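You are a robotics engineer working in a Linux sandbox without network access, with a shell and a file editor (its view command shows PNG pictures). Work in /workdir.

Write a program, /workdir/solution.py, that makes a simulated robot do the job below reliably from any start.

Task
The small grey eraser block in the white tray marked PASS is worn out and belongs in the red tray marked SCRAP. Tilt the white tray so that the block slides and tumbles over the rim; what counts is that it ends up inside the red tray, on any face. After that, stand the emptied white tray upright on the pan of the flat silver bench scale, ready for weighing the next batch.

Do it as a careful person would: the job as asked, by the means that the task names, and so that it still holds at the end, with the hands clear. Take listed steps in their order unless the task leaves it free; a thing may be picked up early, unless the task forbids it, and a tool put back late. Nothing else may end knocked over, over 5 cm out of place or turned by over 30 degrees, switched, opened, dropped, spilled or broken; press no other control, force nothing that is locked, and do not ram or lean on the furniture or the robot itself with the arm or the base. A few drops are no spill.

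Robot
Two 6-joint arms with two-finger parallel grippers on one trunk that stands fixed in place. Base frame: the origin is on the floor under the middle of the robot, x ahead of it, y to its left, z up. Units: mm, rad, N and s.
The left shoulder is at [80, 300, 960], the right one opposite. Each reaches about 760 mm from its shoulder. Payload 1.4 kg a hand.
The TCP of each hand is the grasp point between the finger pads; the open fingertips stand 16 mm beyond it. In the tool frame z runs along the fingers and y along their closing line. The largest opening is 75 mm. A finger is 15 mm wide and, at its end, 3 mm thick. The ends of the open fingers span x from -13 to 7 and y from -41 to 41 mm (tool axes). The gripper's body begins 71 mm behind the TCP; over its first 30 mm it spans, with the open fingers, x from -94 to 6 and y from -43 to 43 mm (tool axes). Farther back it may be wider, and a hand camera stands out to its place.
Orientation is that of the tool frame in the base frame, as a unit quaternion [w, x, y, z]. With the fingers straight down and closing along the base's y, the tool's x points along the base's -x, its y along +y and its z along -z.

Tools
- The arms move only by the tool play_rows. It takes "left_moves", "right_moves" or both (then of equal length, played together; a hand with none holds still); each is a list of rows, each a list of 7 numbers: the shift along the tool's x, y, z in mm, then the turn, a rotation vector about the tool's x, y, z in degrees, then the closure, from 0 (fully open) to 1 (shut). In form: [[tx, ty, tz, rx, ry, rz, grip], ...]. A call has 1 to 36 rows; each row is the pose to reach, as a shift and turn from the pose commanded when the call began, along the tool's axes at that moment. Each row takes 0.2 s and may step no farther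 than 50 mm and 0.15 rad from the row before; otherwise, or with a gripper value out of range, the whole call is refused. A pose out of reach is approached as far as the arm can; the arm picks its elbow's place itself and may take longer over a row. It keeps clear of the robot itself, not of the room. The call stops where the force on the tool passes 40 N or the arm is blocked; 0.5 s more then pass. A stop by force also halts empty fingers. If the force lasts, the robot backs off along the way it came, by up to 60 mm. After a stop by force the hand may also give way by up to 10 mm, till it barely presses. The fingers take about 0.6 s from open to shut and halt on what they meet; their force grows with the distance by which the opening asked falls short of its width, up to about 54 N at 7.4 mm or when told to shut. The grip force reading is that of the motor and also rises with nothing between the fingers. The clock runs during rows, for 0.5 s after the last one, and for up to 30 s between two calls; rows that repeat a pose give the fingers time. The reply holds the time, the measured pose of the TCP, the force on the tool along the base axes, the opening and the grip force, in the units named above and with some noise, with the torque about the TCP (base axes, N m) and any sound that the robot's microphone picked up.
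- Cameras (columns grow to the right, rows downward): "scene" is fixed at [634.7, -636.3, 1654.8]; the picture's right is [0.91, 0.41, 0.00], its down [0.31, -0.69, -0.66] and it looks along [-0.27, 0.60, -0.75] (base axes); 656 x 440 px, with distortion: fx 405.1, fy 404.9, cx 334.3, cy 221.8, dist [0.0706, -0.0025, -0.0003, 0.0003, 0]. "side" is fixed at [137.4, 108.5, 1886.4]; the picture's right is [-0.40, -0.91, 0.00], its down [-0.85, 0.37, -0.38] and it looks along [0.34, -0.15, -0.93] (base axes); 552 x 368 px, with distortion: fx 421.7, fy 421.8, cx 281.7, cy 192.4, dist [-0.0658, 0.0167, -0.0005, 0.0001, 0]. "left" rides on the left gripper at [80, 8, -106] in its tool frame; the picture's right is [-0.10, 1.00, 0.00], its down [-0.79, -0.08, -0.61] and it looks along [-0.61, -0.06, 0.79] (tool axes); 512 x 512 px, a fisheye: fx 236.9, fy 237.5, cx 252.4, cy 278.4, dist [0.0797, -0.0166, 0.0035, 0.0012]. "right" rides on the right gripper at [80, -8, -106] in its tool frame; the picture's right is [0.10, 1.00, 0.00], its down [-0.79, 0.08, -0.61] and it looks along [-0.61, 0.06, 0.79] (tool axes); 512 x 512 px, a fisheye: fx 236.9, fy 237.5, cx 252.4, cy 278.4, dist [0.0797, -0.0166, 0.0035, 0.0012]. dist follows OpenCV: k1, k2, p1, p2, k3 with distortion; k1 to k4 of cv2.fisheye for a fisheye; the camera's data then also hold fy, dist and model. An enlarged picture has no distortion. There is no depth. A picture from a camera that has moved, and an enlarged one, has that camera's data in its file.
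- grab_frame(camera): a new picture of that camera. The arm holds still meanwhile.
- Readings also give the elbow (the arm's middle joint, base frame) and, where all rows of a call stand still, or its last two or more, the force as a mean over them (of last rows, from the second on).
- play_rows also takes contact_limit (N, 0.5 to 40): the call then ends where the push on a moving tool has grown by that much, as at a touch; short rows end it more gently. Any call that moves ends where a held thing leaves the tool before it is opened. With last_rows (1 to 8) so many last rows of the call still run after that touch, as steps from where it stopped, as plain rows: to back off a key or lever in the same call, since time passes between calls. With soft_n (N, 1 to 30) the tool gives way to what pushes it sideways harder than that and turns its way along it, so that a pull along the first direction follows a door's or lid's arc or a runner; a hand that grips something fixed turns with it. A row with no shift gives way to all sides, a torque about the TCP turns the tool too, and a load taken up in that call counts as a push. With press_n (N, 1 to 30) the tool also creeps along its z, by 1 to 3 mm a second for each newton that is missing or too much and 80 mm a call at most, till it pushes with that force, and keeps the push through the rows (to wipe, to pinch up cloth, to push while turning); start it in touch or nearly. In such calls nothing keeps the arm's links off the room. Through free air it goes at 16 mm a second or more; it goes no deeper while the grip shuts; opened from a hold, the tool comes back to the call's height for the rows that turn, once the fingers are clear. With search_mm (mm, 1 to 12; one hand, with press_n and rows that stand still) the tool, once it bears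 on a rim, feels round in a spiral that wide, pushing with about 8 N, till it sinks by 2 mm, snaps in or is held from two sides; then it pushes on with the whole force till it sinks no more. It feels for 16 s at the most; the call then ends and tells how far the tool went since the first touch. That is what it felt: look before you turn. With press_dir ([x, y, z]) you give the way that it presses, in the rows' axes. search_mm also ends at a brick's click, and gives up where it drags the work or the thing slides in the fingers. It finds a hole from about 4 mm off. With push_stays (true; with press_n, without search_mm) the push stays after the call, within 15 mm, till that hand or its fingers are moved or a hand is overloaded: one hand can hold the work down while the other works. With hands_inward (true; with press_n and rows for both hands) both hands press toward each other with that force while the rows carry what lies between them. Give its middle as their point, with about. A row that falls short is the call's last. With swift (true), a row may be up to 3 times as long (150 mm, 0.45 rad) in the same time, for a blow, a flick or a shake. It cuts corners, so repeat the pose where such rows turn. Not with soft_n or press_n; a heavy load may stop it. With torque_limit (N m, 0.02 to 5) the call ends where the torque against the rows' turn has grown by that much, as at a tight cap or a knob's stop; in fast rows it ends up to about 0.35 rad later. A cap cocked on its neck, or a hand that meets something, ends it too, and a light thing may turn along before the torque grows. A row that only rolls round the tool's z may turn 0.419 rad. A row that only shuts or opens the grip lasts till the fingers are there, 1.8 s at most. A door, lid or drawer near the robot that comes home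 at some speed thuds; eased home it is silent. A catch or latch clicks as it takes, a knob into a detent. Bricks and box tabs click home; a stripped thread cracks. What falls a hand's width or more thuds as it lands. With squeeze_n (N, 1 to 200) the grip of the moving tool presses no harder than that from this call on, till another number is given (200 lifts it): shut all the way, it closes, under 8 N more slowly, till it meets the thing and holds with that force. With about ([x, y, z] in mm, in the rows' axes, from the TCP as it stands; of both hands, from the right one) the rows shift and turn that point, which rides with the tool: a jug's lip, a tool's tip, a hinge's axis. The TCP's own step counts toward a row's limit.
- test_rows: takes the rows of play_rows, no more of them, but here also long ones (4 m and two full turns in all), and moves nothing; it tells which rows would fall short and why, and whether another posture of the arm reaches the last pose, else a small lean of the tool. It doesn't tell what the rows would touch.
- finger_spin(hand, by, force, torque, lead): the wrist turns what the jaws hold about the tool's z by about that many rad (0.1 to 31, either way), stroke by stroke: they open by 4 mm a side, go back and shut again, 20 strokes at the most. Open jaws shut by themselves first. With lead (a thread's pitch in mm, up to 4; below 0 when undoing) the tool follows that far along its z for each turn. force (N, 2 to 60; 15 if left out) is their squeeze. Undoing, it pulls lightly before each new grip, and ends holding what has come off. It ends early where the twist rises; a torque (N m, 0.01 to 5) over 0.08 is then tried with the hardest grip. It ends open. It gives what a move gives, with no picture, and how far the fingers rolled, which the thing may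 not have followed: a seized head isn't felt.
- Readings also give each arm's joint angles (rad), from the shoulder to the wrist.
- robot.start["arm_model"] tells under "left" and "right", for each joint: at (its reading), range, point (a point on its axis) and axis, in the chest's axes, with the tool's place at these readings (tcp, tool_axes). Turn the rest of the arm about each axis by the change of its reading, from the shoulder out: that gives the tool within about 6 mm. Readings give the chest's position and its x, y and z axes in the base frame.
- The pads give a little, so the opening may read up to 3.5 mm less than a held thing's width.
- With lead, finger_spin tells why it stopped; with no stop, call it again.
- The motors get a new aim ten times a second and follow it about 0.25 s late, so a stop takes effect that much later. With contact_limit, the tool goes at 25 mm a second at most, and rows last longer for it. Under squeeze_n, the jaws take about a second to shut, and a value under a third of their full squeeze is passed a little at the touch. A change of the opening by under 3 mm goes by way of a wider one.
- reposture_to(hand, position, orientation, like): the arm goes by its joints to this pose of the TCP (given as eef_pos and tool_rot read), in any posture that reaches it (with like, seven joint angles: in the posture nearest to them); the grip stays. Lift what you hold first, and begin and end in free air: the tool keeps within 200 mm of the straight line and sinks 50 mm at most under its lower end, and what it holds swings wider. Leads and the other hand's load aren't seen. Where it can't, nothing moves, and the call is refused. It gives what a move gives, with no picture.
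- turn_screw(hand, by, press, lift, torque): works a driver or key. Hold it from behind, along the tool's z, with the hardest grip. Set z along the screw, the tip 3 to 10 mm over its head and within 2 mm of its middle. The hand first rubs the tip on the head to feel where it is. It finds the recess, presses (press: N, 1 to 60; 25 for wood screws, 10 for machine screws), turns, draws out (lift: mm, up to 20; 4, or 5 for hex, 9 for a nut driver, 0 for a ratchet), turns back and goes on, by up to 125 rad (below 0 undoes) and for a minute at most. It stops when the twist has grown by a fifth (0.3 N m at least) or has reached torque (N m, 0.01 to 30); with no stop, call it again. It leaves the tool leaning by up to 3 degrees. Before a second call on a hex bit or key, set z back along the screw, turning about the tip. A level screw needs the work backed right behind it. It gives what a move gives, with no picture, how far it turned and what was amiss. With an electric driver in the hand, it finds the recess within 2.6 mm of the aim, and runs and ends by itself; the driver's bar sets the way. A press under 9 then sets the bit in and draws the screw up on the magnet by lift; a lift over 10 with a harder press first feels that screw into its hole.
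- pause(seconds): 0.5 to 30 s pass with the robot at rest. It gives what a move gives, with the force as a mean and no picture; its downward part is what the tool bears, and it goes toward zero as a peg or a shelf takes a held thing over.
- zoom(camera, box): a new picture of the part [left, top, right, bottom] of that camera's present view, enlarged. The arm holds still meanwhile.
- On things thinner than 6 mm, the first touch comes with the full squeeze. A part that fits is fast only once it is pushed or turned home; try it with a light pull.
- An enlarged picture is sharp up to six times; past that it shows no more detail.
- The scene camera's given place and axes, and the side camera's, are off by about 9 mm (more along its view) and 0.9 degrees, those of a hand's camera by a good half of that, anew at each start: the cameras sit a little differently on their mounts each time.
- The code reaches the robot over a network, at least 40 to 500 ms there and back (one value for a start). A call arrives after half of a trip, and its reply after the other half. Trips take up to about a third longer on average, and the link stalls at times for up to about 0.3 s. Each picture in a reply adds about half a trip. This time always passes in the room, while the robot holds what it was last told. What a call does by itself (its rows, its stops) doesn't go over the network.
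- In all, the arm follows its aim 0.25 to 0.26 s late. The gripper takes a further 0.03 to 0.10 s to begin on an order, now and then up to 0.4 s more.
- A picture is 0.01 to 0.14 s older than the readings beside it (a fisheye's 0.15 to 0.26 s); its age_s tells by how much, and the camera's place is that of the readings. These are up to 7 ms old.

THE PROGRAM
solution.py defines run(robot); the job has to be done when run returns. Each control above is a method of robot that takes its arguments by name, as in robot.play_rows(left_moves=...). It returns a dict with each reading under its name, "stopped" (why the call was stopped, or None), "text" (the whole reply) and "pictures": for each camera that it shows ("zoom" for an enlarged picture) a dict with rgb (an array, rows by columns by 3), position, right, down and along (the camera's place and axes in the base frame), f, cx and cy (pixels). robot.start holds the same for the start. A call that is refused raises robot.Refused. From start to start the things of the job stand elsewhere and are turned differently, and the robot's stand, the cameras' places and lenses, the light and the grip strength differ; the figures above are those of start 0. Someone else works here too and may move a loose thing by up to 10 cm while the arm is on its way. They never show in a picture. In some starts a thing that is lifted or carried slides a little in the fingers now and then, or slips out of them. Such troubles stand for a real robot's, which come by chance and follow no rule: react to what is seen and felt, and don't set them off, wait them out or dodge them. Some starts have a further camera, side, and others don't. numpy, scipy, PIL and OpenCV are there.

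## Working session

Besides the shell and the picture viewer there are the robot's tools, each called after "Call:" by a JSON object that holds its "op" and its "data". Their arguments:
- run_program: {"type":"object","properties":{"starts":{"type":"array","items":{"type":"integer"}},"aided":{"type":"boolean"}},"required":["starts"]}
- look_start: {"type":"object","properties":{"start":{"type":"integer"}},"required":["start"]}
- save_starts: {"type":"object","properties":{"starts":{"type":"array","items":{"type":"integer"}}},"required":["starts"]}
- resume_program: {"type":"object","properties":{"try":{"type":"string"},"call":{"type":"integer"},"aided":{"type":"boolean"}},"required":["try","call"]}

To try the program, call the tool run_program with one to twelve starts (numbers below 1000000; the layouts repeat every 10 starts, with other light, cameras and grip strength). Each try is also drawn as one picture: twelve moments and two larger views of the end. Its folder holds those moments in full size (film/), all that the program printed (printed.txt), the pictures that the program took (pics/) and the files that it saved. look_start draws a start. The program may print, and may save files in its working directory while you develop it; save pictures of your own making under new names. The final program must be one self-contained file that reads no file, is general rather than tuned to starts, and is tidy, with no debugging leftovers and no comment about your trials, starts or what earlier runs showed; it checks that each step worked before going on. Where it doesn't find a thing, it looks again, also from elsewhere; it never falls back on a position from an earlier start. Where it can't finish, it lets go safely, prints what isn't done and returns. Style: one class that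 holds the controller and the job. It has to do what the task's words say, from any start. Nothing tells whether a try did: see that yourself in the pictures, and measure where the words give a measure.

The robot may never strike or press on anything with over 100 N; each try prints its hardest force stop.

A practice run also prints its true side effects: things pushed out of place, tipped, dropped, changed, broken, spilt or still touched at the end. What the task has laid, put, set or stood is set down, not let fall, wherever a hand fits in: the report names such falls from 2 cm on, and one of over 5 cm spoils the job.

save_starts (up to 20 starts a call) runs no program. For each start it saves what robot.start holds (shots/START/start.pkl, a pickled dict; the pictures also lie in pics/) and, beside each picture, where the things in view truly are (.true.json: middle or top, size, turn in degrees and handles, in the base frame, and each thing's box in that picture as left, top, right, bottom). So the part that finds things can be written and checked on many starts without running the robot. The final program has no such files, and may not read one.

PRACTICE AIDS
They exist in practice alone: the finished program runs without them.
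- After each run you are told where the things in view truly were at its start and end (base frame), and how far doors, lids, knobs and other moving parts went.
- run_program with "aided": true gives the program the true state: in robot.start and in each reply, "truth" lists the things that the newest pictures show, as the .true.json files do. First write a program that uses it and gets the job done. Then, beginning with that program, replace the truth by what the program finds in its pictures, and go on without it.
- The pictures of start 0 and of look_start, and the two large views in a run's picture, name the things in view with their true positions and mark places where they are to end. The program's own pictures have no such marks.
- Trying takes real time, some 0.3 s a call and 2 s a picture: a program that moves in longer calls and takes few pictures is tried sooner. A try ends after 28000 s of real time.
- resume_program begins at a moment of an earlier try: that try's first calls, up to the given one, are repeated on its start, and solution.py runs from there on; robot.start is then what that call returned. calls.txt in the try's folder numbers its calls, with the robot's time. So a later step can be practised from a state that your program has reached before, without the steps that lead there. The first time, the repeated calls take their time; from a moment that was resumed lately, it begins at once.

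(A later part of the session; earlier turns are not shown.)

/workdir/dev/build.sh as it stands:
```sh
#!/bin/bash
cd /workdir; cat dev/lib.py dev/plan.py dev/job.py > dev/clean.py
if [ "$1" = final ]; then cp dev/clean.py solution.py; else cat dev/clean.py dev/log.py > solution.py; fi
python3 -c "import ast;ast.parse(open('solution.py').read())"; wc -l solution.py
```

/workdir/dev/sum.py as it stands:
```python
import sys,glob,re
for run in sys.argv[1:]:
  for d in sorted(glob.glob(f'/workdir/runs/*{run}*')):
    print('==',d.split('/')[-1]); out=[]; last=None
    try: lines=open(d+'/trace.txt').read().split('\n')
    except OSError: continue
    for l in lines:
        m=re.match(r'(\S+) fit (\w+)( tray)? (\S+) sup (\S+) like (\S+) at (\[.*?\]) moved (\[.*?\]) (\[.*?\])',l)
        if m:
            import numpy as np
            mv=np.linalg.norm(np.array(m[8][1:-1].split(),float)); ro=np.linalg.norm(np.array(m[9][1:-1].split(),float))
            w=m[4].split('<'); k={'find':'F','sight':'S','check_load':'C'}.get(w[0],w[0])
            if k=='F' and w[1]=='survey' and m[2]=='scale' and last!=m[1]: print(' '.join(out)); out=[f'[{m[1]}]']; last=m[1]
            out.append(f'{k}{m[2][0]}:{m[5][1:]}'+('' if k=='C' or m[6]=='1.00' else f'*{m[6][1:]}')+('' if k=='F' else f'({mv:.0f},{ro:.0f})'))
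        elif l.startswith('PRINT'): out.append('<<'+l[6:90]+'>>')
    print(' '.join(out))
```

Call:
{"op": "run_program", "data": {"starts": [105,112,113,115,116,117,118,120,125,127]}}

```text
start 105: the program ran to its end; ended at 167 s after 84 calls; force stops 0; side effects: none; picture: runs/022_start105/film.png
truly, at the start (base frame, mm): deck eraser block middle [500.0, -100.0, 921.0], turned -90.0 degrees; parts tray middle [484.0, -443.0, 917.0], turned 68.0 degrees; parts tray middle [500.0, -100.0, 917.0], turned -90.0 degrees; bench scale pan top [508.0, 130.0, 918.0], turned -90.0 degrees; bench scale tare button middle [404.0, 75.0, 919.0], slid to -0.0 (shut 0.0, open 2.0); bench scale middle [490.0, 130.0, 909.0], turned -90.0 degrees; main switch middle [347.0, 599.0, 800.0], turned to 90.0 degrees (shut 0.0, open 90.0); suction cup middle [660.0, -260.0, 920.0], turned 10.0 degrees; dust roller middle [710.0, 299.0, 912.0], turned -90.0 degrees; torn suction cup middle [700.0, -330.0, 920.0], turned 10.0 degrees; test coupon middle [680.0, -140.0, 901.0], turned -104.0 degrees; suction cup middle [750.0, -270.0, 920.0], turned 10.0 degrees
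truly, at the end (base frame, mm): deck eraser block middle [491.0, -445.0, 921.0], turned 89.0 degrees; parts tray middle [484.0, -443.0, 917.0], turned 68.0 degrees; parts tray middle [525.0, 130.0, 935.0], turned -89.0 degrees; bench scale pan top [508.0, 130.0, 918.0], turned -90.0 degrees; bench scale tare button middle [404.0, 75.0, 919.0], slid to -0.0 (shut 0.0, open 2.0); bench scale middle [490.0, 130.0, 909.0], turned -90.0 degrees; main switch middle [347.0, 599.0, 800.0], turned to 90.0 degrees (shut 0.0, open 90.0); suction cup middle [660.0, -260.0, 920.0], turned 10.0 degrees
truly, parts that move: bench scale tare button slides from 0 (shut) to 2 (open) mm: -0 at the start, -0 to -0 on the way, -0 at the end; main switch turns from 0 (shut) to 90 (open) degrees: 90 at the start, 90 to 90 on the way, 90 at the end; exposure timer turns from 0 (shut) to 180 (open) degrees: 0 at the start, 0 to 0 on the way, 0 at the end; dust roller drum turns from 0 (shut) to 360 (open) degrees: -0 at the start, -0 to -0 on the way, -0 at the end; number pad ok key slides from 0 (shut) to 2 (open) mm: -0 at the start, -0 to -0 on the way, -0 at the end; number pad clear key slides from 0 (shut) to 2 (open) mm: -0 at the start, -0 to -0 on the way, -0 at the end
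147.7 Done.

start 112: the program ran to its end; ended at 259 s after 137 calls; force stops 0; side effects: none; picture: runs/022_start112/film.png
truly, at the start (base frame, mm): deck eraser block middle [500.0, 0.0, 921.0], turned -90.0 degrees; parts tray middle [602.0, -306.0, 917.0], turned -96.0 degrees; parts tray middle [500.0, 0.0, 917.0], turned -90.0 degrees; bench scale pan top [508.0, 230.0, 918.0], turned -90.0 degrees; bench scale tare button middle [404.0, 175.0, 919.0], slid to -0.0 (shut 0.0, open 2.0); bench scale middle [490.0, 230.0, 909.0], turned -90.0 degrees; suction cup middle [660.0, -160.0, 920.0], turned 10.0 degrees; torn suction cup middle [700.0, -230.0, 920.0], turned 10.0 degrees; dust roller middle [710.0, 399.0, 912.0], turned -90.0 degrees; main switch middle [347.0, 699.0, 800.0], turned to 90.0 degrees (shut 0.0, open 90.0)
truly, at the end (base frame, mm): deck eraser block middle [603.0, -313.0, 921.0], turned 110.0 degrees; parts tray middle [602.0, -306.0, 917.0], turned -96.0 degrees; parts tray middle [500.0, 227.0, 935.0], turned -89.0 degrees; bench scale pan top [508.0, 230.0, 918.0], turned -90.0 degrees; bench scale tare button middle [404.0, 175.0, 919.0], slid to -0.0 (shut 0.0, open 2.0); bench scale middle [490.0, 230.0, 909.0], turned -90.0 degrees
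truly, parts that move: bench scale tare button slides from 0 (shut) to 2 (open) mm: -0 at the start, -0 to -0 on the way, -0 at the end; main switch turns from 0 (shut) to 90 (open) degrees: 90 at the start, 90 to 90 on the way, 90 at the end; exposure timer turns from 0 (shut) to 180 (open) degrees: 0 at the start, 0 to 0 on the way, 0 at the end; exposure box start button slides from 0 (shut) to 4 (open) mm: -0 at the start, -0 to -0 on the way, -0 at the end; exposure box lid turns from 0 (shut) to 100 (open) degrees: -0 at the start, -0 to -0 on the way, -0 at the end; dust roller drum turns from 0 (shut) to 360 (open) degrees: -0 at the start, -0 to -0 on the way, -0 at the end; number pad ok key slides from 0 (shut) to 2 (open) mm: -0 at the start, -0 to -0 on the way, -0 at the end
36.3 Trouble: stopped in row 14 (right hand): the held thing left the tool; the comma
70.8 Trouble: stopped in row 13 (right hand): the held thing left the tool; the comma
204.4 Trouble: the white tray was moved.
252.8 Done.

start 113: the program ran to its end; ended at 143 s after 73 calls; force stops 0; side effects: none; picture: runs/022_start113/film.png
truly, at the start (base frame, mm): deck eraser block middle [500.0, 0.0, 921.0], turned -90.0 degrees; parts tray middle [486.0, -238.0, 917.0], turned 121.0 degrees; parts tray middle [500.0, 0.0, 917.0], turned -90.0 degrees; bench scale pan top [508.0, 230.0, 918.0], turned -90.0 degrees; bench scale tare button middle [404.0, 175.0, 919.0], slid to -0.0 (shut 0.0, open 2.0); bench scale middle [490.0, 230.0, 909.0], turned -90.0 degrees; suction cup middle [660.0, -160.0, 920.0], turned 10.0 degrees; torn suction cup middle [700.0, -230.0, 920.0], turned 10.0 degrees; dust roller middle [710.0, 399.0, 912.0], turned -90.0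 degrees; main switch middle [347.0, 699.0, 800.0], turned to 90.0 degrees (shut 0.0, open 90.0)
truly, at the end (base frame, mm): deck eraser block middle [491.0, -241.0, 921.0], turned 125.0 degrees; parts tray middle [486.0, -237.0, 917.0], turned 121.0 degrees; parts tray middle [518.0, 227.0, 935.0], turned -92.0 degrees; bench scale pan top [508.0, 230.0, 918.0], turned -90.0 degrees; bench scale tare button middle [404.0, 175.0, 919.0], slid to -0.0 (shut 0.0, open 2.0); bench scale middle [490.0, 230.0, 909.0], turned -90.0 degrees
truly, parts that move: bench scale tare button slides from 0 (shut) to 2 (open) mm: -0 at the start, -0 to -0 on the way, -0 at the end; main switch turns from 0 (shut) to 90 (open) degrees: 90 at the start, 90 to 90 on the way, 90 at the end; dust roller drum turns from 0 (shut) to 360 (open) degrees: -0 at the start, -0 to -0 on the way, -0 at the end; number pad ok key slides from 0 (shut) to 2 (open) mm: -0 at the start, -0 to -0 on the way, -0 at the end; number pad three key slides from 0 (shut) to 2 (open) mm: -0 at the start, -0 to -0 on the way, -0 at the end; number pad clear key slides from 0 (shut) to 2 (open) mm: -0 at the start, -0 to -0 on the way, -0 at the end
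135.1 Done.

start 115: the program ran to its end; ended at 132 s after 70 calls; force stops 0; side effects: none; picture: runs/022_start115/film.png
truly, at the start (base frame, mm): deck eraser block middle [500.0, -100.0, 921.0], turned -90.0 degrees; parts tray middle [484.0, -443.0, 917.0], turned 68.0 degrees; parts tray middle [500.0, -100.0, 917.0], turned -90.0 degrees; bench scale pan top [508.0, 130.0, 918.0], turned -90.0 degrees; bench scale tare button middle [404.0, 75.0, 919.0], slid to -0.0 (shut 0.0, open 2.0); bench scale middle [490.0, 130.0, 909.0], turned -90.0 degrees; main switch middle [347.0, 599.0, 800.0], turned to 90.0 degrees (shut 0.0, open 90.0); suction cup middle [660.0, -260.0, 920.0], turned 10.0 degrees; dust roller middle [710.0, 299.0, 912.0], turned -90.0 degrees; torn suction cup middle [700.0, -330.0, 920.0], turned 10.0 degrees; test coupon middle [680.0, -140.0, 901.0], turned -104.0 degrees; suction cup middle [750.0, -270.0, 920.0], turned 10.0 degrees
truly, at the end (base frame, mm): deck eraser block middle [483.0, -451.0, 921.0], turned 93.0 degrees; parts tray middle [484.0, -443.0, 917.0], turned 68.0 degrees; parts tray middle [516.0, 125.0, 935.0], turned -90.0 degrees; bench scale pan top [508.0, 130.0, 918.0], turned -90.0 degrees; bench scale tare button middle [404.0, 75.0, 919.0], slid to -0.0 (shut 0.0, open 2.0); bench scale middle [490.0, 130.0, 909.0], turned -90.0 degrees; main switch middle [347.0, 599.0, 800.0], turned to 90.0 degrees (shut 0.0, open 90.0); suction cup middle [660.0, -260.0, 920.0], turned 10.0 degrees
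truly, parts that move: bench scale tare button slides from 0 (shut) to 2 (open) mm: -0 at the start, -0 to -0 on the way, -0 at the end; main switch turns from 0 (shut) to 90 (open) degrees: 90 at the start, 90 to 90 on the way, 90 at the end; exposure timer turns from 0 (shut) to 180 (open) degrees: 0 at the start, 0 to 0 on the way, 0 at the end; dust roller drum turns from 0 (shut) to 360 (open) degrees: -0 at the start, -0 to -0 on the way, -0 at the end; number pad ok key slides from 0 (shut) to 2 (open) mm: -0 at the start, -0 to -0 on the way, -0 at the end; number pad clear key slides from 0 (shut) to 2 (open) mm: -0 at the start, -0 to -0 on the way, -0 at the end
123.2 Done.

start 116: the program ran to its end; ended at 146 s after 78 calls; force stops 0; side effects: none; picture: runs/022_start116/film.png
truly, at the start (base frame, mm): deck eraser block middle [500.0, -100.0, 921.0], turned -90.0 degrees; parts tray middle [439.0, -288.0, 917.0], turned -37.0 degrees; parts tray middle [500.0, -100.0, 917.0], turned -90.0 degrees; bench scale pan top [508.0, 130.0, 918.0], turned -90.0 degrees; bench scale tare button middle [404.0, 75.0, 919.0], slid to -0.0 (shut 0.0, open 2.0); bench scale middle [490.0, 130.0, 909.0], turned -90.0 degrees; main switch middle [347.0, 599.0, 800.0], turned to 90.0 degrees (shut 0.0, open 90.0); dust roller middle [710.0, 299.0, 912.0], turned -90.0 degrees
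truly, at the end (base frame, mm): deck eraser block middle [436.0, -284.0, 921.0], turned 115.0 degrees; parts tray middle [439.0, -287.0, 917.0], turned -37.0 degrees; parts tray middle [513.0, 128.0, 935.0], turned -90.0 degrees; bench scale pan top [508.0, 130.0, 918.0], turned -90.0 degrees; bench scale tare button middle [404.0, 75.0, 919.0], slid to -0.0 (shut 0.0, open 2.0); bench scale middle [490.0, 130.0, 909.0], turned -90.0 degrees; suction cup middle [660.0, -260.0, 920.0], turned 10.0 degrees
truly, parts that move: bench scale tare button slides from 0 (shut) to 2 (open) mm: -0 at the start, -0 to -0 on the way, -0 at the end; main switch turns from 0 (shut) to 90 (open) degrees: 90 at the start, 90 to 90 on the way, 90 at the end; dust roller drum turns from 0 (shut) to 360 (open) degrees: -0 at the start, -0 to -0 on the way, -0 at the end; number pad ok key slides from 0 (shut) to 2 (open) mm: -0 at the start, -0 to -0 on the way, -0 at the end
90.0 Trouble: the white tray was moved.
139.8 Done.

start 117: the program ran to its end; ended at 131 s after 73 calls; force stops 0; side effects: none; picture: runs/022_start117/film.png
truly, at the start (base frame, mm): deck eraser block middle [500.0, -50.0, 921.0], turned -90.0 degrees; parts tray middle [497.0, -381.0, 917.0], turned 126.0 degrees; parts tray middle [500.0, -50.0, 917.0], turned -90.0 degrees; bench scale pan top [508.0, 180.0, 918.0], turned -90.0 degrees; bench scale tare button middle [404.0, 125.0, 919.0], slid to -0.0 (shut 0.0, open 2.0); bench scale middle [490.0, 180.0, 909.0], turned -90.0 degrees; suction cup middle [660.0, -210.0, 920.0], turned 10.0 degrees; main switch middle [347.0, 649.0, 800.0], turned to 90.0 degrees (shut 0.0, open 90.0); torn suction cup middle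 [700.0, -280.0, 920.0], turned 10.0 degrees; dust roller middle [710.0, 349.0, 912.0], turned -90.0 degrees; test coupon middle [680.0, -90.0, 901.0], turned -104.0 degrees; suction cup middle [750.0, -220.0, 920.0], turned 10.0 degrees
truly, at the end (base frame, mm): deck eraser block middle [503.0, -386.0, 921.0], turned 97.0 degrees; parts tray middle [497.0, -381.0, 917.0], turned 126.0 degrees; parts tray middle [502.0, 180.0, 935.0], turned -89.0 degrees; bench scale pan top [508.0, 180.0, 918.0], turned -90.0 degrees; bench scale tare button middle [404.0, 125.0, 919.0], slid to -0.0 (shut 0.0, open 2.0); bench scale middle [490.0, 180.0, 909.0], turned -90.0 degrees; suction cup middle [660.0, -210.0, 920.0], turned 10.0 degrees
truly, parts that move: bench scale tare button slides from 0 (shut) to 2 (open) mm: -0 at the start, -0 to -0 on the way, -0 at the end; main switch turns from 0 (shut) to 90 (open) degrees: 90 at the start, 90 to 90 on the way, 90 at the end; exposure timer turns from 0 (shut) to 180 (open) degrees: 0 at the start, 0 to 0 on the way, 0 at the end; dust roller drum turns from 0 (shut) to 360 (open) degrees: -0 at the start, -0 to -0 on the way, -0 at the end; number pad ok key slides from 0 (shut) to 2 (open) mm: -0 at the start, -0 to -0 on the way, -0 at the end; number pad clear key slides from 0 (shut) to 2 (open) mm: -0 at the start, -0 to -0 on the way, -0 at the end
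123.6 Done.

start 118: the program ran to its end; ended at 151 s after 80 calls; force stops 0; side effects: none; picture: runs/022_start118/film.png
truly, at the start (base frame, mm): deck eraser block middle [500.0, 0.0, 921.0], turned -90.0 degrees; parts tray middle [562.0, -283.0, 917.0], turned 81.0 degrees; parts tray middle [500.0, 0.0, 917.0], turned -90.0 degrees; bench scale pan top [508.0, 230.0, 918.0], turned -90.0 degrees; bench scale tare button middle [404.0, 175.0, 919.0], slid to -0.0 (shut 0.0, open 2.0); bench scale middle [490.0, 230.0, 909.0], turned -90.0 degrees; suction cup middle [660.0, -160.0, 920.0], turned 10.0 degrees; torn suction cup middle [700.0, -230.0, 920.0], turned 10.0 degrees; dust roller middle [710.0, 399.0, 912.0], turned -90.0 degrees; main switch middle [347.0, 699.0, 800.0], turned to 90.0 degrees (shut 0.0, open 90.0)
truly, at the end (base frame, mm): deck eraser block middle [550.0, -287.0, 921.0], turned 107.0 degrees; parts tray middle [562.0, -282.0, 917.0], turned 81.0 degrees; parts tray middle [508.0, 226.0, 935.0], turned -92.0 degrees; bench scale pan top [508.0, 230.0, 918.0], turned -90.0 degrees; bench scale tare button middle [404.0, 175.0, 919.0], slid to -0.0 (shut 0.0, open 2.0); bench scale middle [490.0, 230.0, 909.0], turned -90.0 degrees
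truly, parts that move: bench scale tare button slides from 0 (shut) to 2 (open) mm: -0 at the start, -0 to -0 on the way, -0 at the end; main switch turns from 0 (shut) to 90 (open) degrees: 90 at the start, 90 to 90 on the way, 90 at the end; exposure timer turns from 0 (shut) to 180 (open) degrees: 0 at the start, 0 to 0 on the way, 0 at the end; exposure box start button slides from 0 (shut) to 4 (open) mm: -0 at the start, -0 to -0 on the way, -0 at the end; dust roller drum turns from 0 (shut) to 360 (open) degrees: -0 at the start, -0 to -0 on the way, -0 at the end; number pad ok key slides from 0 (shut) to 2 (open) mm: -0 at the start, -0 to -0 on the way, -0 at the end; number pad clear key slides from 0 (shut) to 2 (open) mm: -0 at the start, -0 to -0 on the way, -0 at the end
95.8 Trouble: the white tray was moved.
143.9 Done.

start 120: the program ran to its end; ended at 142 s after 73 calls; force stops 0; side effects: none; picture: runs/022_start120/film.png
truly, at the start (base frame, mm): deck eraser block middle [500.0, 50.0, 921.0], turned -90.0 degrees; parts tray middle [542.0, -292.0, 917.0], turned -110.0 degrees; parts tray middle [500.0, 50.0, 917.0], turned -90.0 degrees; bench scale pan top [508.0, 280.0, 918.0], turned -90.0 degrees; bench scale tare button middle [404.0, 225.0, 919.0], slid to -0.0 (shut 0.0, open 2.0); bench scale middle [490.0, 280.0, 909.0], turned -90.0 degrees; suction cup middle [660.0, -110.0, 920.0], turned 10.0 degrees; torn suction cup middle [700.0, -180.0, 920.0], turned 10.0 degrees; dust roller middle [710.0, 449.0, 912.0], turned -90.0 degrees; test coupon middle [710.0, 150.0, 901.0], turned -82.0 degrees
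truly, at the end (base frame, mm): deck eraser block middle [555.0, -292.0, 921.0], turned 113.0 degrees; parts tray middle [542.0, -292.0, 917.0], turned -110.0 degrees; parts tray middle [512.0, 278.0, 935.0], turned -91.0 degrees; bench scale pan top [508.0, 280.0, 918.0], turned -90.0 degrees; bench scale tare button middle [404.0, 225.0, 919.0], slid to -0.0 (shut 0.0, open 2.0); bench scale middle [490.0, 280.0, 909.0], turned -90.0 degrees
truly, parts that move: bench scale tare button slides from 0 (shut) to 2 (open) mm: -0 at the start, -0 to -0 on the way, -0 at the end; exposure timer turns from 0 (shut) to 180 (open) degrees: 0 at the start, 0 to 0 on the way, 0 at the end; exposure box start button slides from 0 (shut) to 4 (open) mm: -0 at the start, -0 to -0 on the way, -0 at the end; dust roller drum turns from 0 (shut) to 360 (open) degrees: -0 at the start, -0 to -0 on the way, -0 at the end; number pad ok key slides from 0 (shut) to 2 (open) mm: -0 at the start, -0 to -0 on the way, -0 at the end; number pad clear key slides from 0 (shut) to 2 (open) mm: -0 at the start, -0 to -0 on the way, -0 at the end
133.9 Done.

start 125: the program ran to its end; ended at 166 s after 83 calls; force stops 0; side effects: none; picture: runs/022_start125/film.png
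truly, at the start (base frame, mm): deck eraser block middle [500.0, -100.0, 921.0], turned -90.0 degrees; parts tray middle [484.0, -443.0, 917.0], turned 68.0 degrees; parts tray middle [500.0, -100.0, 917.0], turned -90.0 degrees; bench scale pan top [508.0, 130.0, 918.0], turned -90.0 degrees; bench scale tare button middle [404.0, 75.0, 919.0], slid to -0.0 (shut 0.0, open 2.0); bench scale middle [490.0, 130.0, 909.0], turned -90.0 degrees; main switch middle [347.0, 599.0, 800.0], turned to 90.0 degrees (shut 0.0, open 90.0); suction cup middle [660.0, -260.0, 920.0], turned 10.0 degrees; dust roller middle [710.0, 299.0, 912.0], turned -90.0 degrees; torn suction cup middle [700.0, -330.0, 920.0], turned 10.0 degrees; test coupon middle [680.0, -140.0, 901.0], turned -104.0 degrees; suction cup middle [750.0, -270.0, 920.0], turned 10.0 degrees
truly, at the end (base frame, mm): deck eraser block middle [488.0, -442.0, 921.0], turned 92.0 degrees; parts tray middle [484.0, -442.0, 917.0], turned 68.0 degrees; parts tray middle [504.0, 131.0, 935.0], turned -90.0 degrees; bench scale pan top [508.0, 130.0, 918.0], turned -90.0 degrees; bench scale tare button middle [404.0, 75.0, 919.0], slid to -0.0 (shut 0.0, open 2.0); bench scale middle [490.0, 130.0, 909.0], turned -90.0 degrees; main switch middle [347.0, 599.0, 800.0], turned to 90.0 degrees (shut 0.0, open 90.0); suction cup middle [660.0, -260.0, 920.0], turned 10.0 degrees
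truly, parts that move: bench scale tare button slides from 0 (shut) to 2 (open) mm: -0 at the start, -0 to -0 on the way, -0 at the end; main switch turns from 0 (shut) to 90 (open) degrees: 90 at the start, 90 to 90 on the way, 90 at the end; exposure timer turns from 0 (shut) to 180 (open) degrees: 0 at the start, 0 to 0 on the way, 0 at the end; dust roller drum turns from 0 (shut) to 360 (open) degrees: -0 at the start, -0 to -0 on the way, -0 at the end
102.1 Trouble: the white tray was moved.
158.5 Done.

start 127: the program ran to its end; ended at 166 s after 83 calls; force stops 0; side effects: none; picture: runs/022_start127/film.png
truly, at the start (base frame, mm): deck eraser block middle [500.0, -50.0, 921.0], turned -90.0 degrees; parts tray middle [497.0, -381.0, 917.0], turned 126.0 degrees; parts tray middle [500.0, -50.0, 917.0], turned -90.0 degrees; bench scale pan top [508.0, 180.0, 918.0], turned -90.0 degrees; bench scale tare button middle [404.0, 125.0, 919.0], slid to -0.0 (shut 0.0, open 2.0); bench scale middle [490.0, 180.0, 909.0], turned -90.0 degrees; main switch middle [347.0, 649.0, 800.0], turned to 90.0 degrees (shut 0.0, open 90.0); suction cup middle [660.0, -210.0, 920.0], turned 10.0 degrees; torn suction cup middle [700.0, -280.0, 920.0], turned 10.0 degrees; dust roller middle [710.0, 349.0, 912.0], turned -90.0 degrees; test coupon middle [680.0, -90.0, 901.0], turned -104.0 degrees
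truly, at the end (base frame, mm): deck eraser block middle [498.0, -382.0, 921.0], turned 103.0 degrees; parts tray middle [497.0, -381.0, 917.0], turned 126.0 degrees; parts tray middle [511.0, 179.0, 935.0], turned -90.0 degrees; bench scale pan top [508.0, 180.0, 918.0], turned -90.0 degrees; bench scale tare button middle [404.0, 125.0, 919.0], slid to -0.0 (shut 0.0, open 2.0); bench scale middle [490.0, 180.0, 909.0], turned -90.0 degrees; main switch middle [347.0, 649.0, 800.0], turned to 90.0 degrees (shut 0.0, open 90.0); suction cup middle [660.0, -210.0, 920.0], turned 10.0 degrees
truly, parts that move: bench scale tare button slides from 0 (shut) to 2 (open) mm: -0 at the start, -0 to -0 on the way, -0 at the end; main switch turns from 0 (shut) to 90 (open) degrees: 90 at the start, 90 to 90 on the way, 90 at the end; exposure timer turns from 0 (shut) to 180 (open) degrees: 0 at the start, 0 to 0 on the way, 0 at the end; dust roller drum turns from 0 (shut) to 360 (open) degrees: -0 at the start, -0 to -0 on the way, -0 at the end; number pad ok key slides from 0 (shut) to 2 (open) mm: -0 at the start, -0 to -0 on the way, -0 at the end; number pad clear key slides from 0 (shut) to 2 (open) mm: -0 at the start, -0 to -0 on the way, -0 at the end
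104.2 Trouble: the white tray was moved.
158.4 Done.
```

```bash
cd /workdir && python3 dev/sum.py 022_start105 022_start113 | cut -c1-400; grep -E "fit (scale|white)|settled" runs/022_start105/trace.txt | awk '$1>95' | cut -c1-210; tail -1 runs/022_start105/trace.txt | cut -c1-700; OMP_NUM_THREADS=1 python3 dev/view.py 022_start105 '(scale|white tray)' 95 200
```

```text
== 022_start105

[9.9] Fs:.90*.45 Fr:.77 Fw:.85 Fs:.89 Sw:.73(31,1) Sw:.65(3,1) Cw:.57(3,1) Cw:.54(2,1) Sr:.74(3,1) Cw:.59(1,0) Sr:.68*.45(8,1) has_movedr:.76(0,0) Cw:.52(1,0) Sr:.00(6,1) has_movedr:.70(0,0) Cw:.56(2,0)
[92.3] Fs:.87*.45 Fs:.86*.45 Fs:.60*.45 Fr:.79 Fw:.84 Fs:.90 Sw:.58(17,2) Sw:.61(2,1) Cw:.64(2,0) Cw:.55(6,0) Ss:.81*.45(12,2) has_moveds:.90(0,0) Cw:.54(1,0)
[147.7] Fs:.56*.38 Fs:.64*.45 Fr:.79 Fw:.64 Fs:.76 Fs:.60*.25 Fs:.63*.45 Fw:.83 <<Done.>>
== 022_start113

[9.9] Fs:.88 Fr:.76 Fw:.83 Sw:.58(22,10) Sw:.42(4,1) Cw:.47(3,1) Cw:.46(2,2) Sr:.85(21,4) Cw:.49(2,0) Sr:.00*.57(0,0) has_movedr:.76(0,0) Cw:.46(1,1) Sr:.76(8,1) Cw:.46(3,2)
[87.0] Fs:.88 Fr:.75 Fw:.80 Sw:.54(13,4) Sw:.57(1,1) Cw:.60(2,1) Cw:.45(1,1) Ss:.76*.45(9,2) has_moveds:.81*.45(0,0) Cw:.50(2,1)
[135.1] Fs:.74 Fr:.76 Fw:.75 <<Done.>>
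110.8 fit white tray sight<sight<pick<weigh<take_step sup 0.58 like 1.00 at [ 491.5 -106.7  900.1] moved [ -0.2 -13.8   9.4] [-1.1 -1.5 -0.4] narrow 0.58
117.5 settled pick<weigh<take_step miss [-0.1 -0.5 -0.5]
117.5 fit white tray sight<sight<pick<weigh<take_step sup 0.61 like 1.00 at [ 489.  -106.7  900.9] moved [-1.   0.   1.7] [ 0.  -0.6  0. ] narrow 0.61
121.7 settled pick<weigh<take_step miss [-0.9  0.9  0.4]
124.7 settled pick<weigh<take_step miss [-1.8  2.3 -5.6]
124.7 fit white tray check_load<pick<weigh<take_step sup 0.64 like 1.00 at [ 486.1 -105.6  924.2] moved [-0.8 -1.5 -0.2] [ 0.1 -0.3 -0.2]
127.9 settled carry<weigh<take_step miss [-0.8 -0.2  4.2]
132.1 fit white tray check_load<weigh<take_step sup 0.55 like 1.00 at [524.2 135.4 938.7] moved [ 5.6 -0.2 -1. ] [-0.3 -0.3 -0.1]
132.1 fit scale sight<sight<sight_goal<weigh<take_step sup 0.81 like 0.45 at [499.8 128.6 902.8] moved [  1.2 -11.1   4.5] [-2.2 -0.2  0.4] narrow 0.81
132.1 fit scale has_moved<sight_goal<weigh<take_step sup 0.90 like 1.00 at [499.  138.1 896.7] moved [ 0. -0.  0.] [-0.1 -0.   0. ]
134.6 fit white tray check_load<put<weigh<take_step sup 0.54 like 1.00 at [516.7 132.9 937.4] moved [ 0.4 -0.1 -0.5] [-0.2 -0.1 -0.4]
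138.5 settled lower<put<weigh<take_step miss [-0.2  0.3 -0.3]
141.2 settled lower<put<weigh<take_step miss [ 1.6 -0.4  3.1]
144.3 settled park<lower<put<weigh<take_step miss [ 2.9 -0.8 -8.4]
147.7 fit scale find<survey sup 0.56 like 0.38 at [516.9 157.1 904.9] moved [-11.6  -1.6   2.2] [ 1.6 -0.4  0.4]
147.7 fit scale find<survey sup 0.64 like 0.45 at [500.6 150.4 910.7] moved [ -4.2 -12.9  11.3] [ 0.5 -1.7  0.5]
147.7 fit white tray find<survey sup 0.64 like 1.00 at [536.6 150.7 931.1] moved [-9.9 -8.8 10.3] [ 2.  -1.9  0.7]
147.7 fit scale find<survey sup 0.76 like 1.00 at [499.2 137.7 897.4] moved [-0.4  0.7 -5.4] [-0.1  0.1 -0.7]
147.7 fit scale find<tray_on_pan sup 0.60 like 0.25 at [518.  159.2 903.3] moved [-10.6   0.5   3.3] [ 0.6 -0.6  1.7]
147.7 fit scale find<tray_on_pan sup 0.63 like 0.45 at [500.6 150.7 910.5] moved [ -4.1 -12.6  11.1] [ 0.5 -1.6  0.6]
147.7 fit white tray find<tray_on_pan sup 0.83 like 1.00 at [535.6 133.9 923.2] moved [20.5 -9.9  5.2] [-0.3 -0.3 -0.8]
offsets [array([-0. ,  0.2,  0.9,  1. ,  0.1,  0.3]), array([-0. , -0.2, -0.1,  0.2, -0.1, -0.2])] errors {'scene': [array([-21.3, -23.7]), array([-22.3, -20.5]), array([-28.7, -30.1])], 'side': [array([ 0.3, -8.4])], 'left': [], 'right': []} cpu 47
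```

View /tmp/a.png

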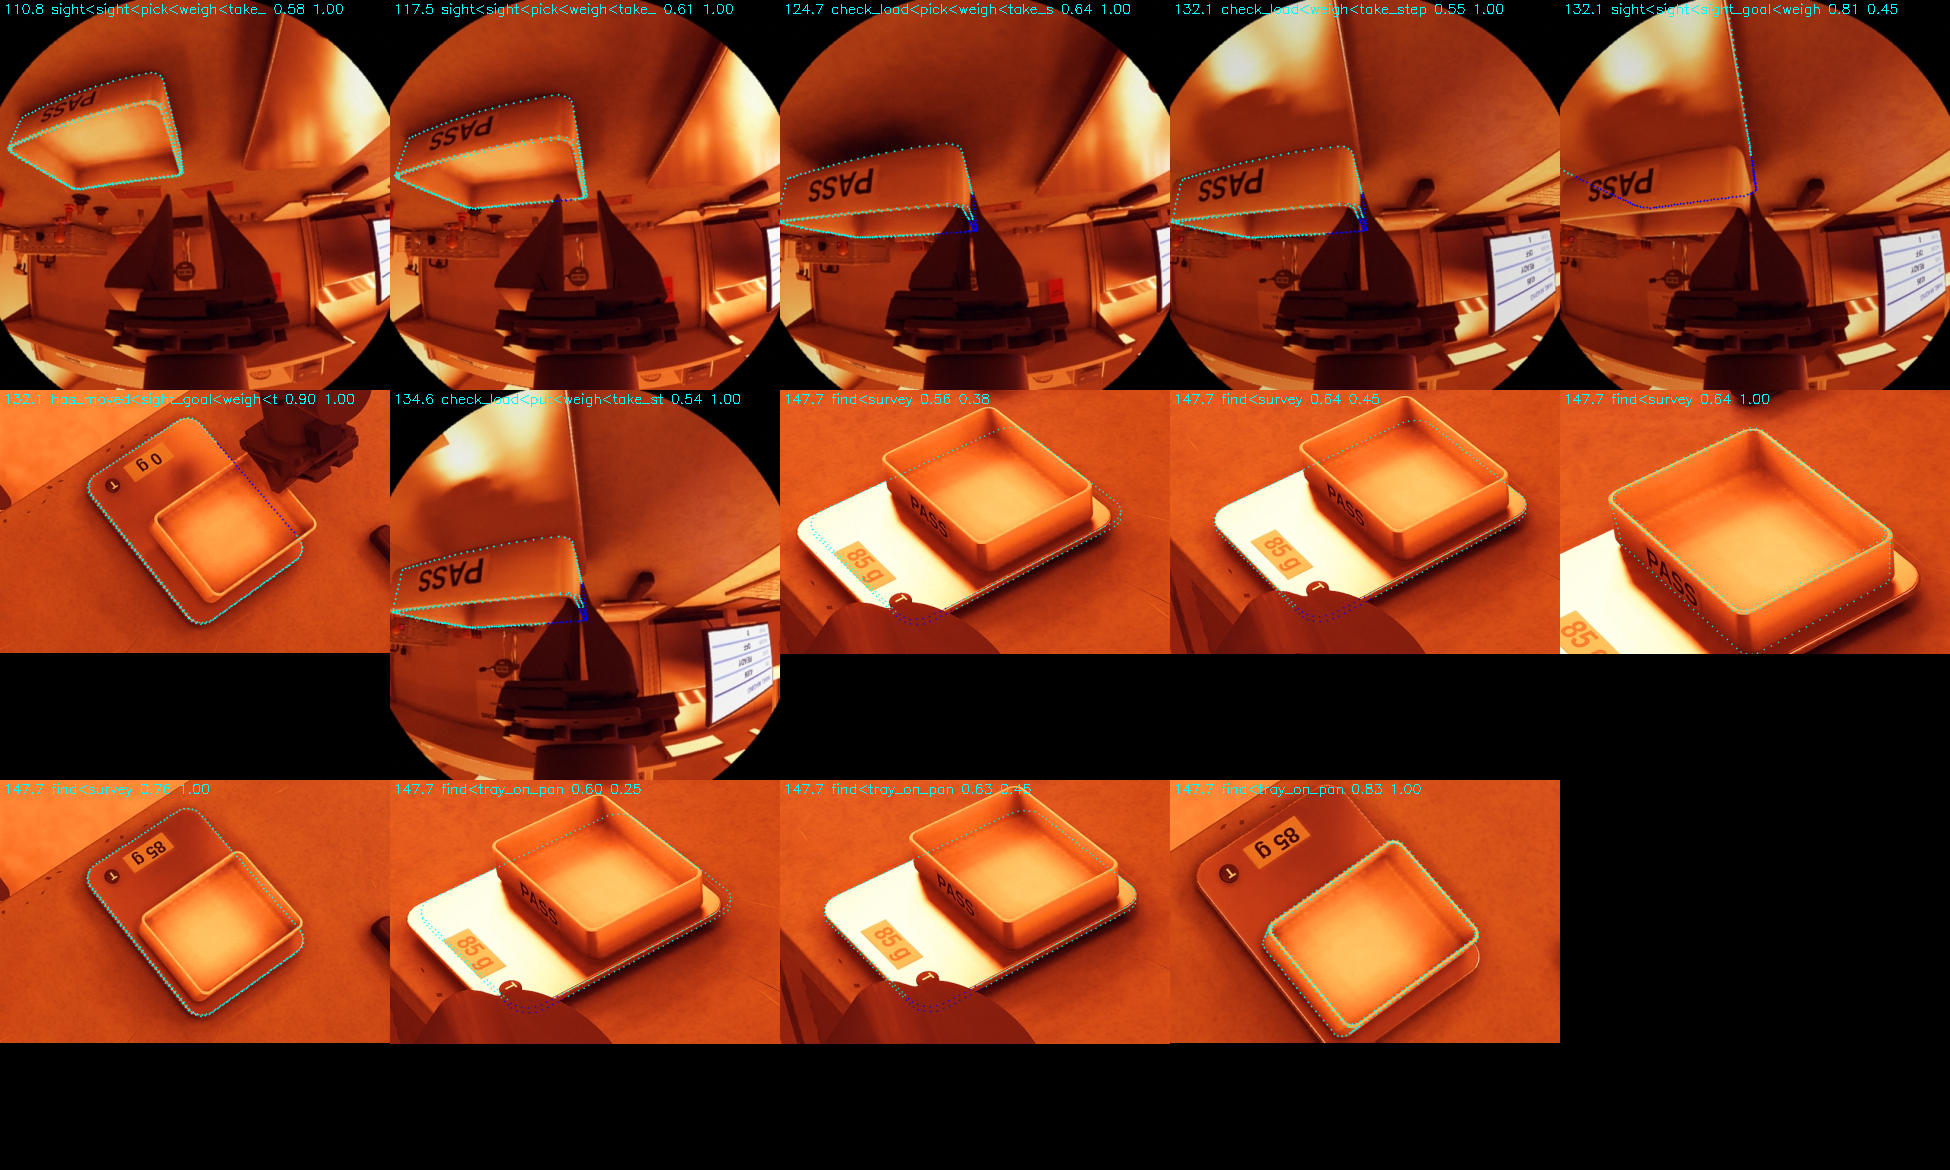

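```bash
cd /workdir && python3 - <<'EOF'
import glob,re
for d in sorted(glob.glob('runs/0*')):
    try: L=open(d+'/trace.txt').read().split('\n')
    except OSError: continue
    tg=None;n=0
    for i,l in enumerate(L):
        m=re.match(r'(\S+) play_rows (\S+) (\w+) n=(\d+) at (\[.*?\]) F .* gap (\S+) (\S+)(.*)',l)
        if not m: continue
        if 'set_fingers<pick' in m[2]: tg=float(m[1]); n+=1; lost=False
        if tg and not lost and ('left the tool' in m[8] or (float(m[6])<0.7 and 'pick' not in m[2].split('<')[2:3])):
            print(d[5:],'grasp',n,m[2],'dt',round(float(m[1])-tg,1),m[5],m[4],m[8][:22]); lost=True
EOF
grep -l "left the tool\|left the fingers" runs/*/printed.txt | wc -l; ls runs | wc -l
```

```text
009_start0 grasp 3 move<follow<carry<weigh_tray dt 3.6 [494.7, 196.6, 976.2] 17  ['stopped in row 8 (l
010_start0 grasp 1 move<follow<pour<empty_tray dt 4.2 [443.1, -18.3, 1009.5] 29  ['stopped in row 11 (
010_start0 grasp 6 move<follow<carry<weigh_tray dt 2.9 [483.9, 370.1, 981.2] 5  
011_start42 grasp 1 move<follow<pour<empty_tray<<module> dt 4.6 [443.8, -88.1, 1009.6] 26  ['stopped in row 12 (
011_start42 grasp 2 move<follow<pour<empty_tray<<module> dt 3.8 [448.6, -116.9, 984.8] 26  ['stopped in row 8 (r
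012_start47 grasp 1 move<go_back<pour<empty_tray dt 30.8 [444.0, -132.3, 1006.6] 36  
012_start55 grasp 1 move<follow<pour<empty_tray dt 4.6 [435.7, -180.5, 999.9] 27  ['stopped in row 11 (
014_start65 grasp 1 move<follow<pour<take_step dt 4.2 [445.4, -161.8, 977.8] 25  ['stopped in row 8 (r
020_start100 grasp 1 move<follow<pour<take_step dt 5.7 [445.4, -44.5, 1026.1] 27  ['stopped in row 15 (
020_start100 grasp 2 move<follow<pour<take_step dt 3.5 [443.8, -64.9, 993.4] 26  ['stopped in row 3 (r
020_start93 grasp 1 move<follow<pour<take_step dt 4.5 [452.1, -46.7, 991.2] 26  ['stopped in row 9 (r
021_start108 grasp 2 move<settle<settle<pick<weigh<take_step dt 1.3 [411.8, 113.5, 954.4] 3  
022_start112 grasp 1 move<follow<pour<take_step dt 5.0 [456.4, -101.2, 1010.3] 26  ['stopped in row 14 (
022_start112 grasp 2 move<follow<pour<take_step dt 4.8 [463.0, -153.6, 1006.2] 24  ['stopped in row 13 (
12
101
```

```bash
cd /workdir && dev/build.sh final && awk 'length>120' solution.py; python3 -m pyflakes solution.py 2>&1 | head; grep -n "open(\|pickle\|truth\|print(" solution.py; grep -n "^\s*#" solution.py
```

```text
1044 solution.py
python3.13: No module named pyflakes
993:        print('Trouble: no arm reaches far enough.')
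1035:                print(f'Trouble: {trouble}.')
1040:        print(f"Not done: {'; '.join(undone)}." if undone else 'Done.')
21:# Rounded boxes. `foot` is the inset and the height of the lower edge, `channel` the picture channel that
22:# shows the outline best, `darker` the weight of edges at which the thing is darker than its background,
23:# and `sure` the least score at which a sighting by a hand's camera is believed.
34:# The most rounds of looking and acting, and the most times that the tray is set on the pan.
42:# Postures of the left arm, mirrored for the right: out of the cameras' way, and for looking around.
47:# ---------------------------------------------------------------- poses
114:# ---------------------------------------------------------------- kinematics
115:# Joints: azimuth, shoulder, elbow, wrist pitch, wrist swing, roll. `arm.offset` is what the
116:# true angles differ by from those that the motors report.
227:# ---------------------------------------------------------------- pictures
486:# ---------------------------------------------------------------- planning
488:# Stages of the pour: tilt, how far the low rim lies ahead of the place's middle, and the height of
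489:# the tray's lowest corner. The wrist can't lift a level tray high, so it is first tilted over its
490:# own place, but only so far that the wall holds the block back whichever face it lies on.
493:# Pinches as (inset, lean); leaning farther reaches farther, but brings the hand's camera down to the bench.
566:# ---------------------------------------------------------------- the job
588:    # ------------------------------------------------------------ moving
658:    # ------------------------------------------------------------ looking
803:    # ------------------------------------------------------------ handling the white tray
917:    # ------------------------------------------------------------ choosing how
974:    # ------------------------------------------------------------ the steps
```

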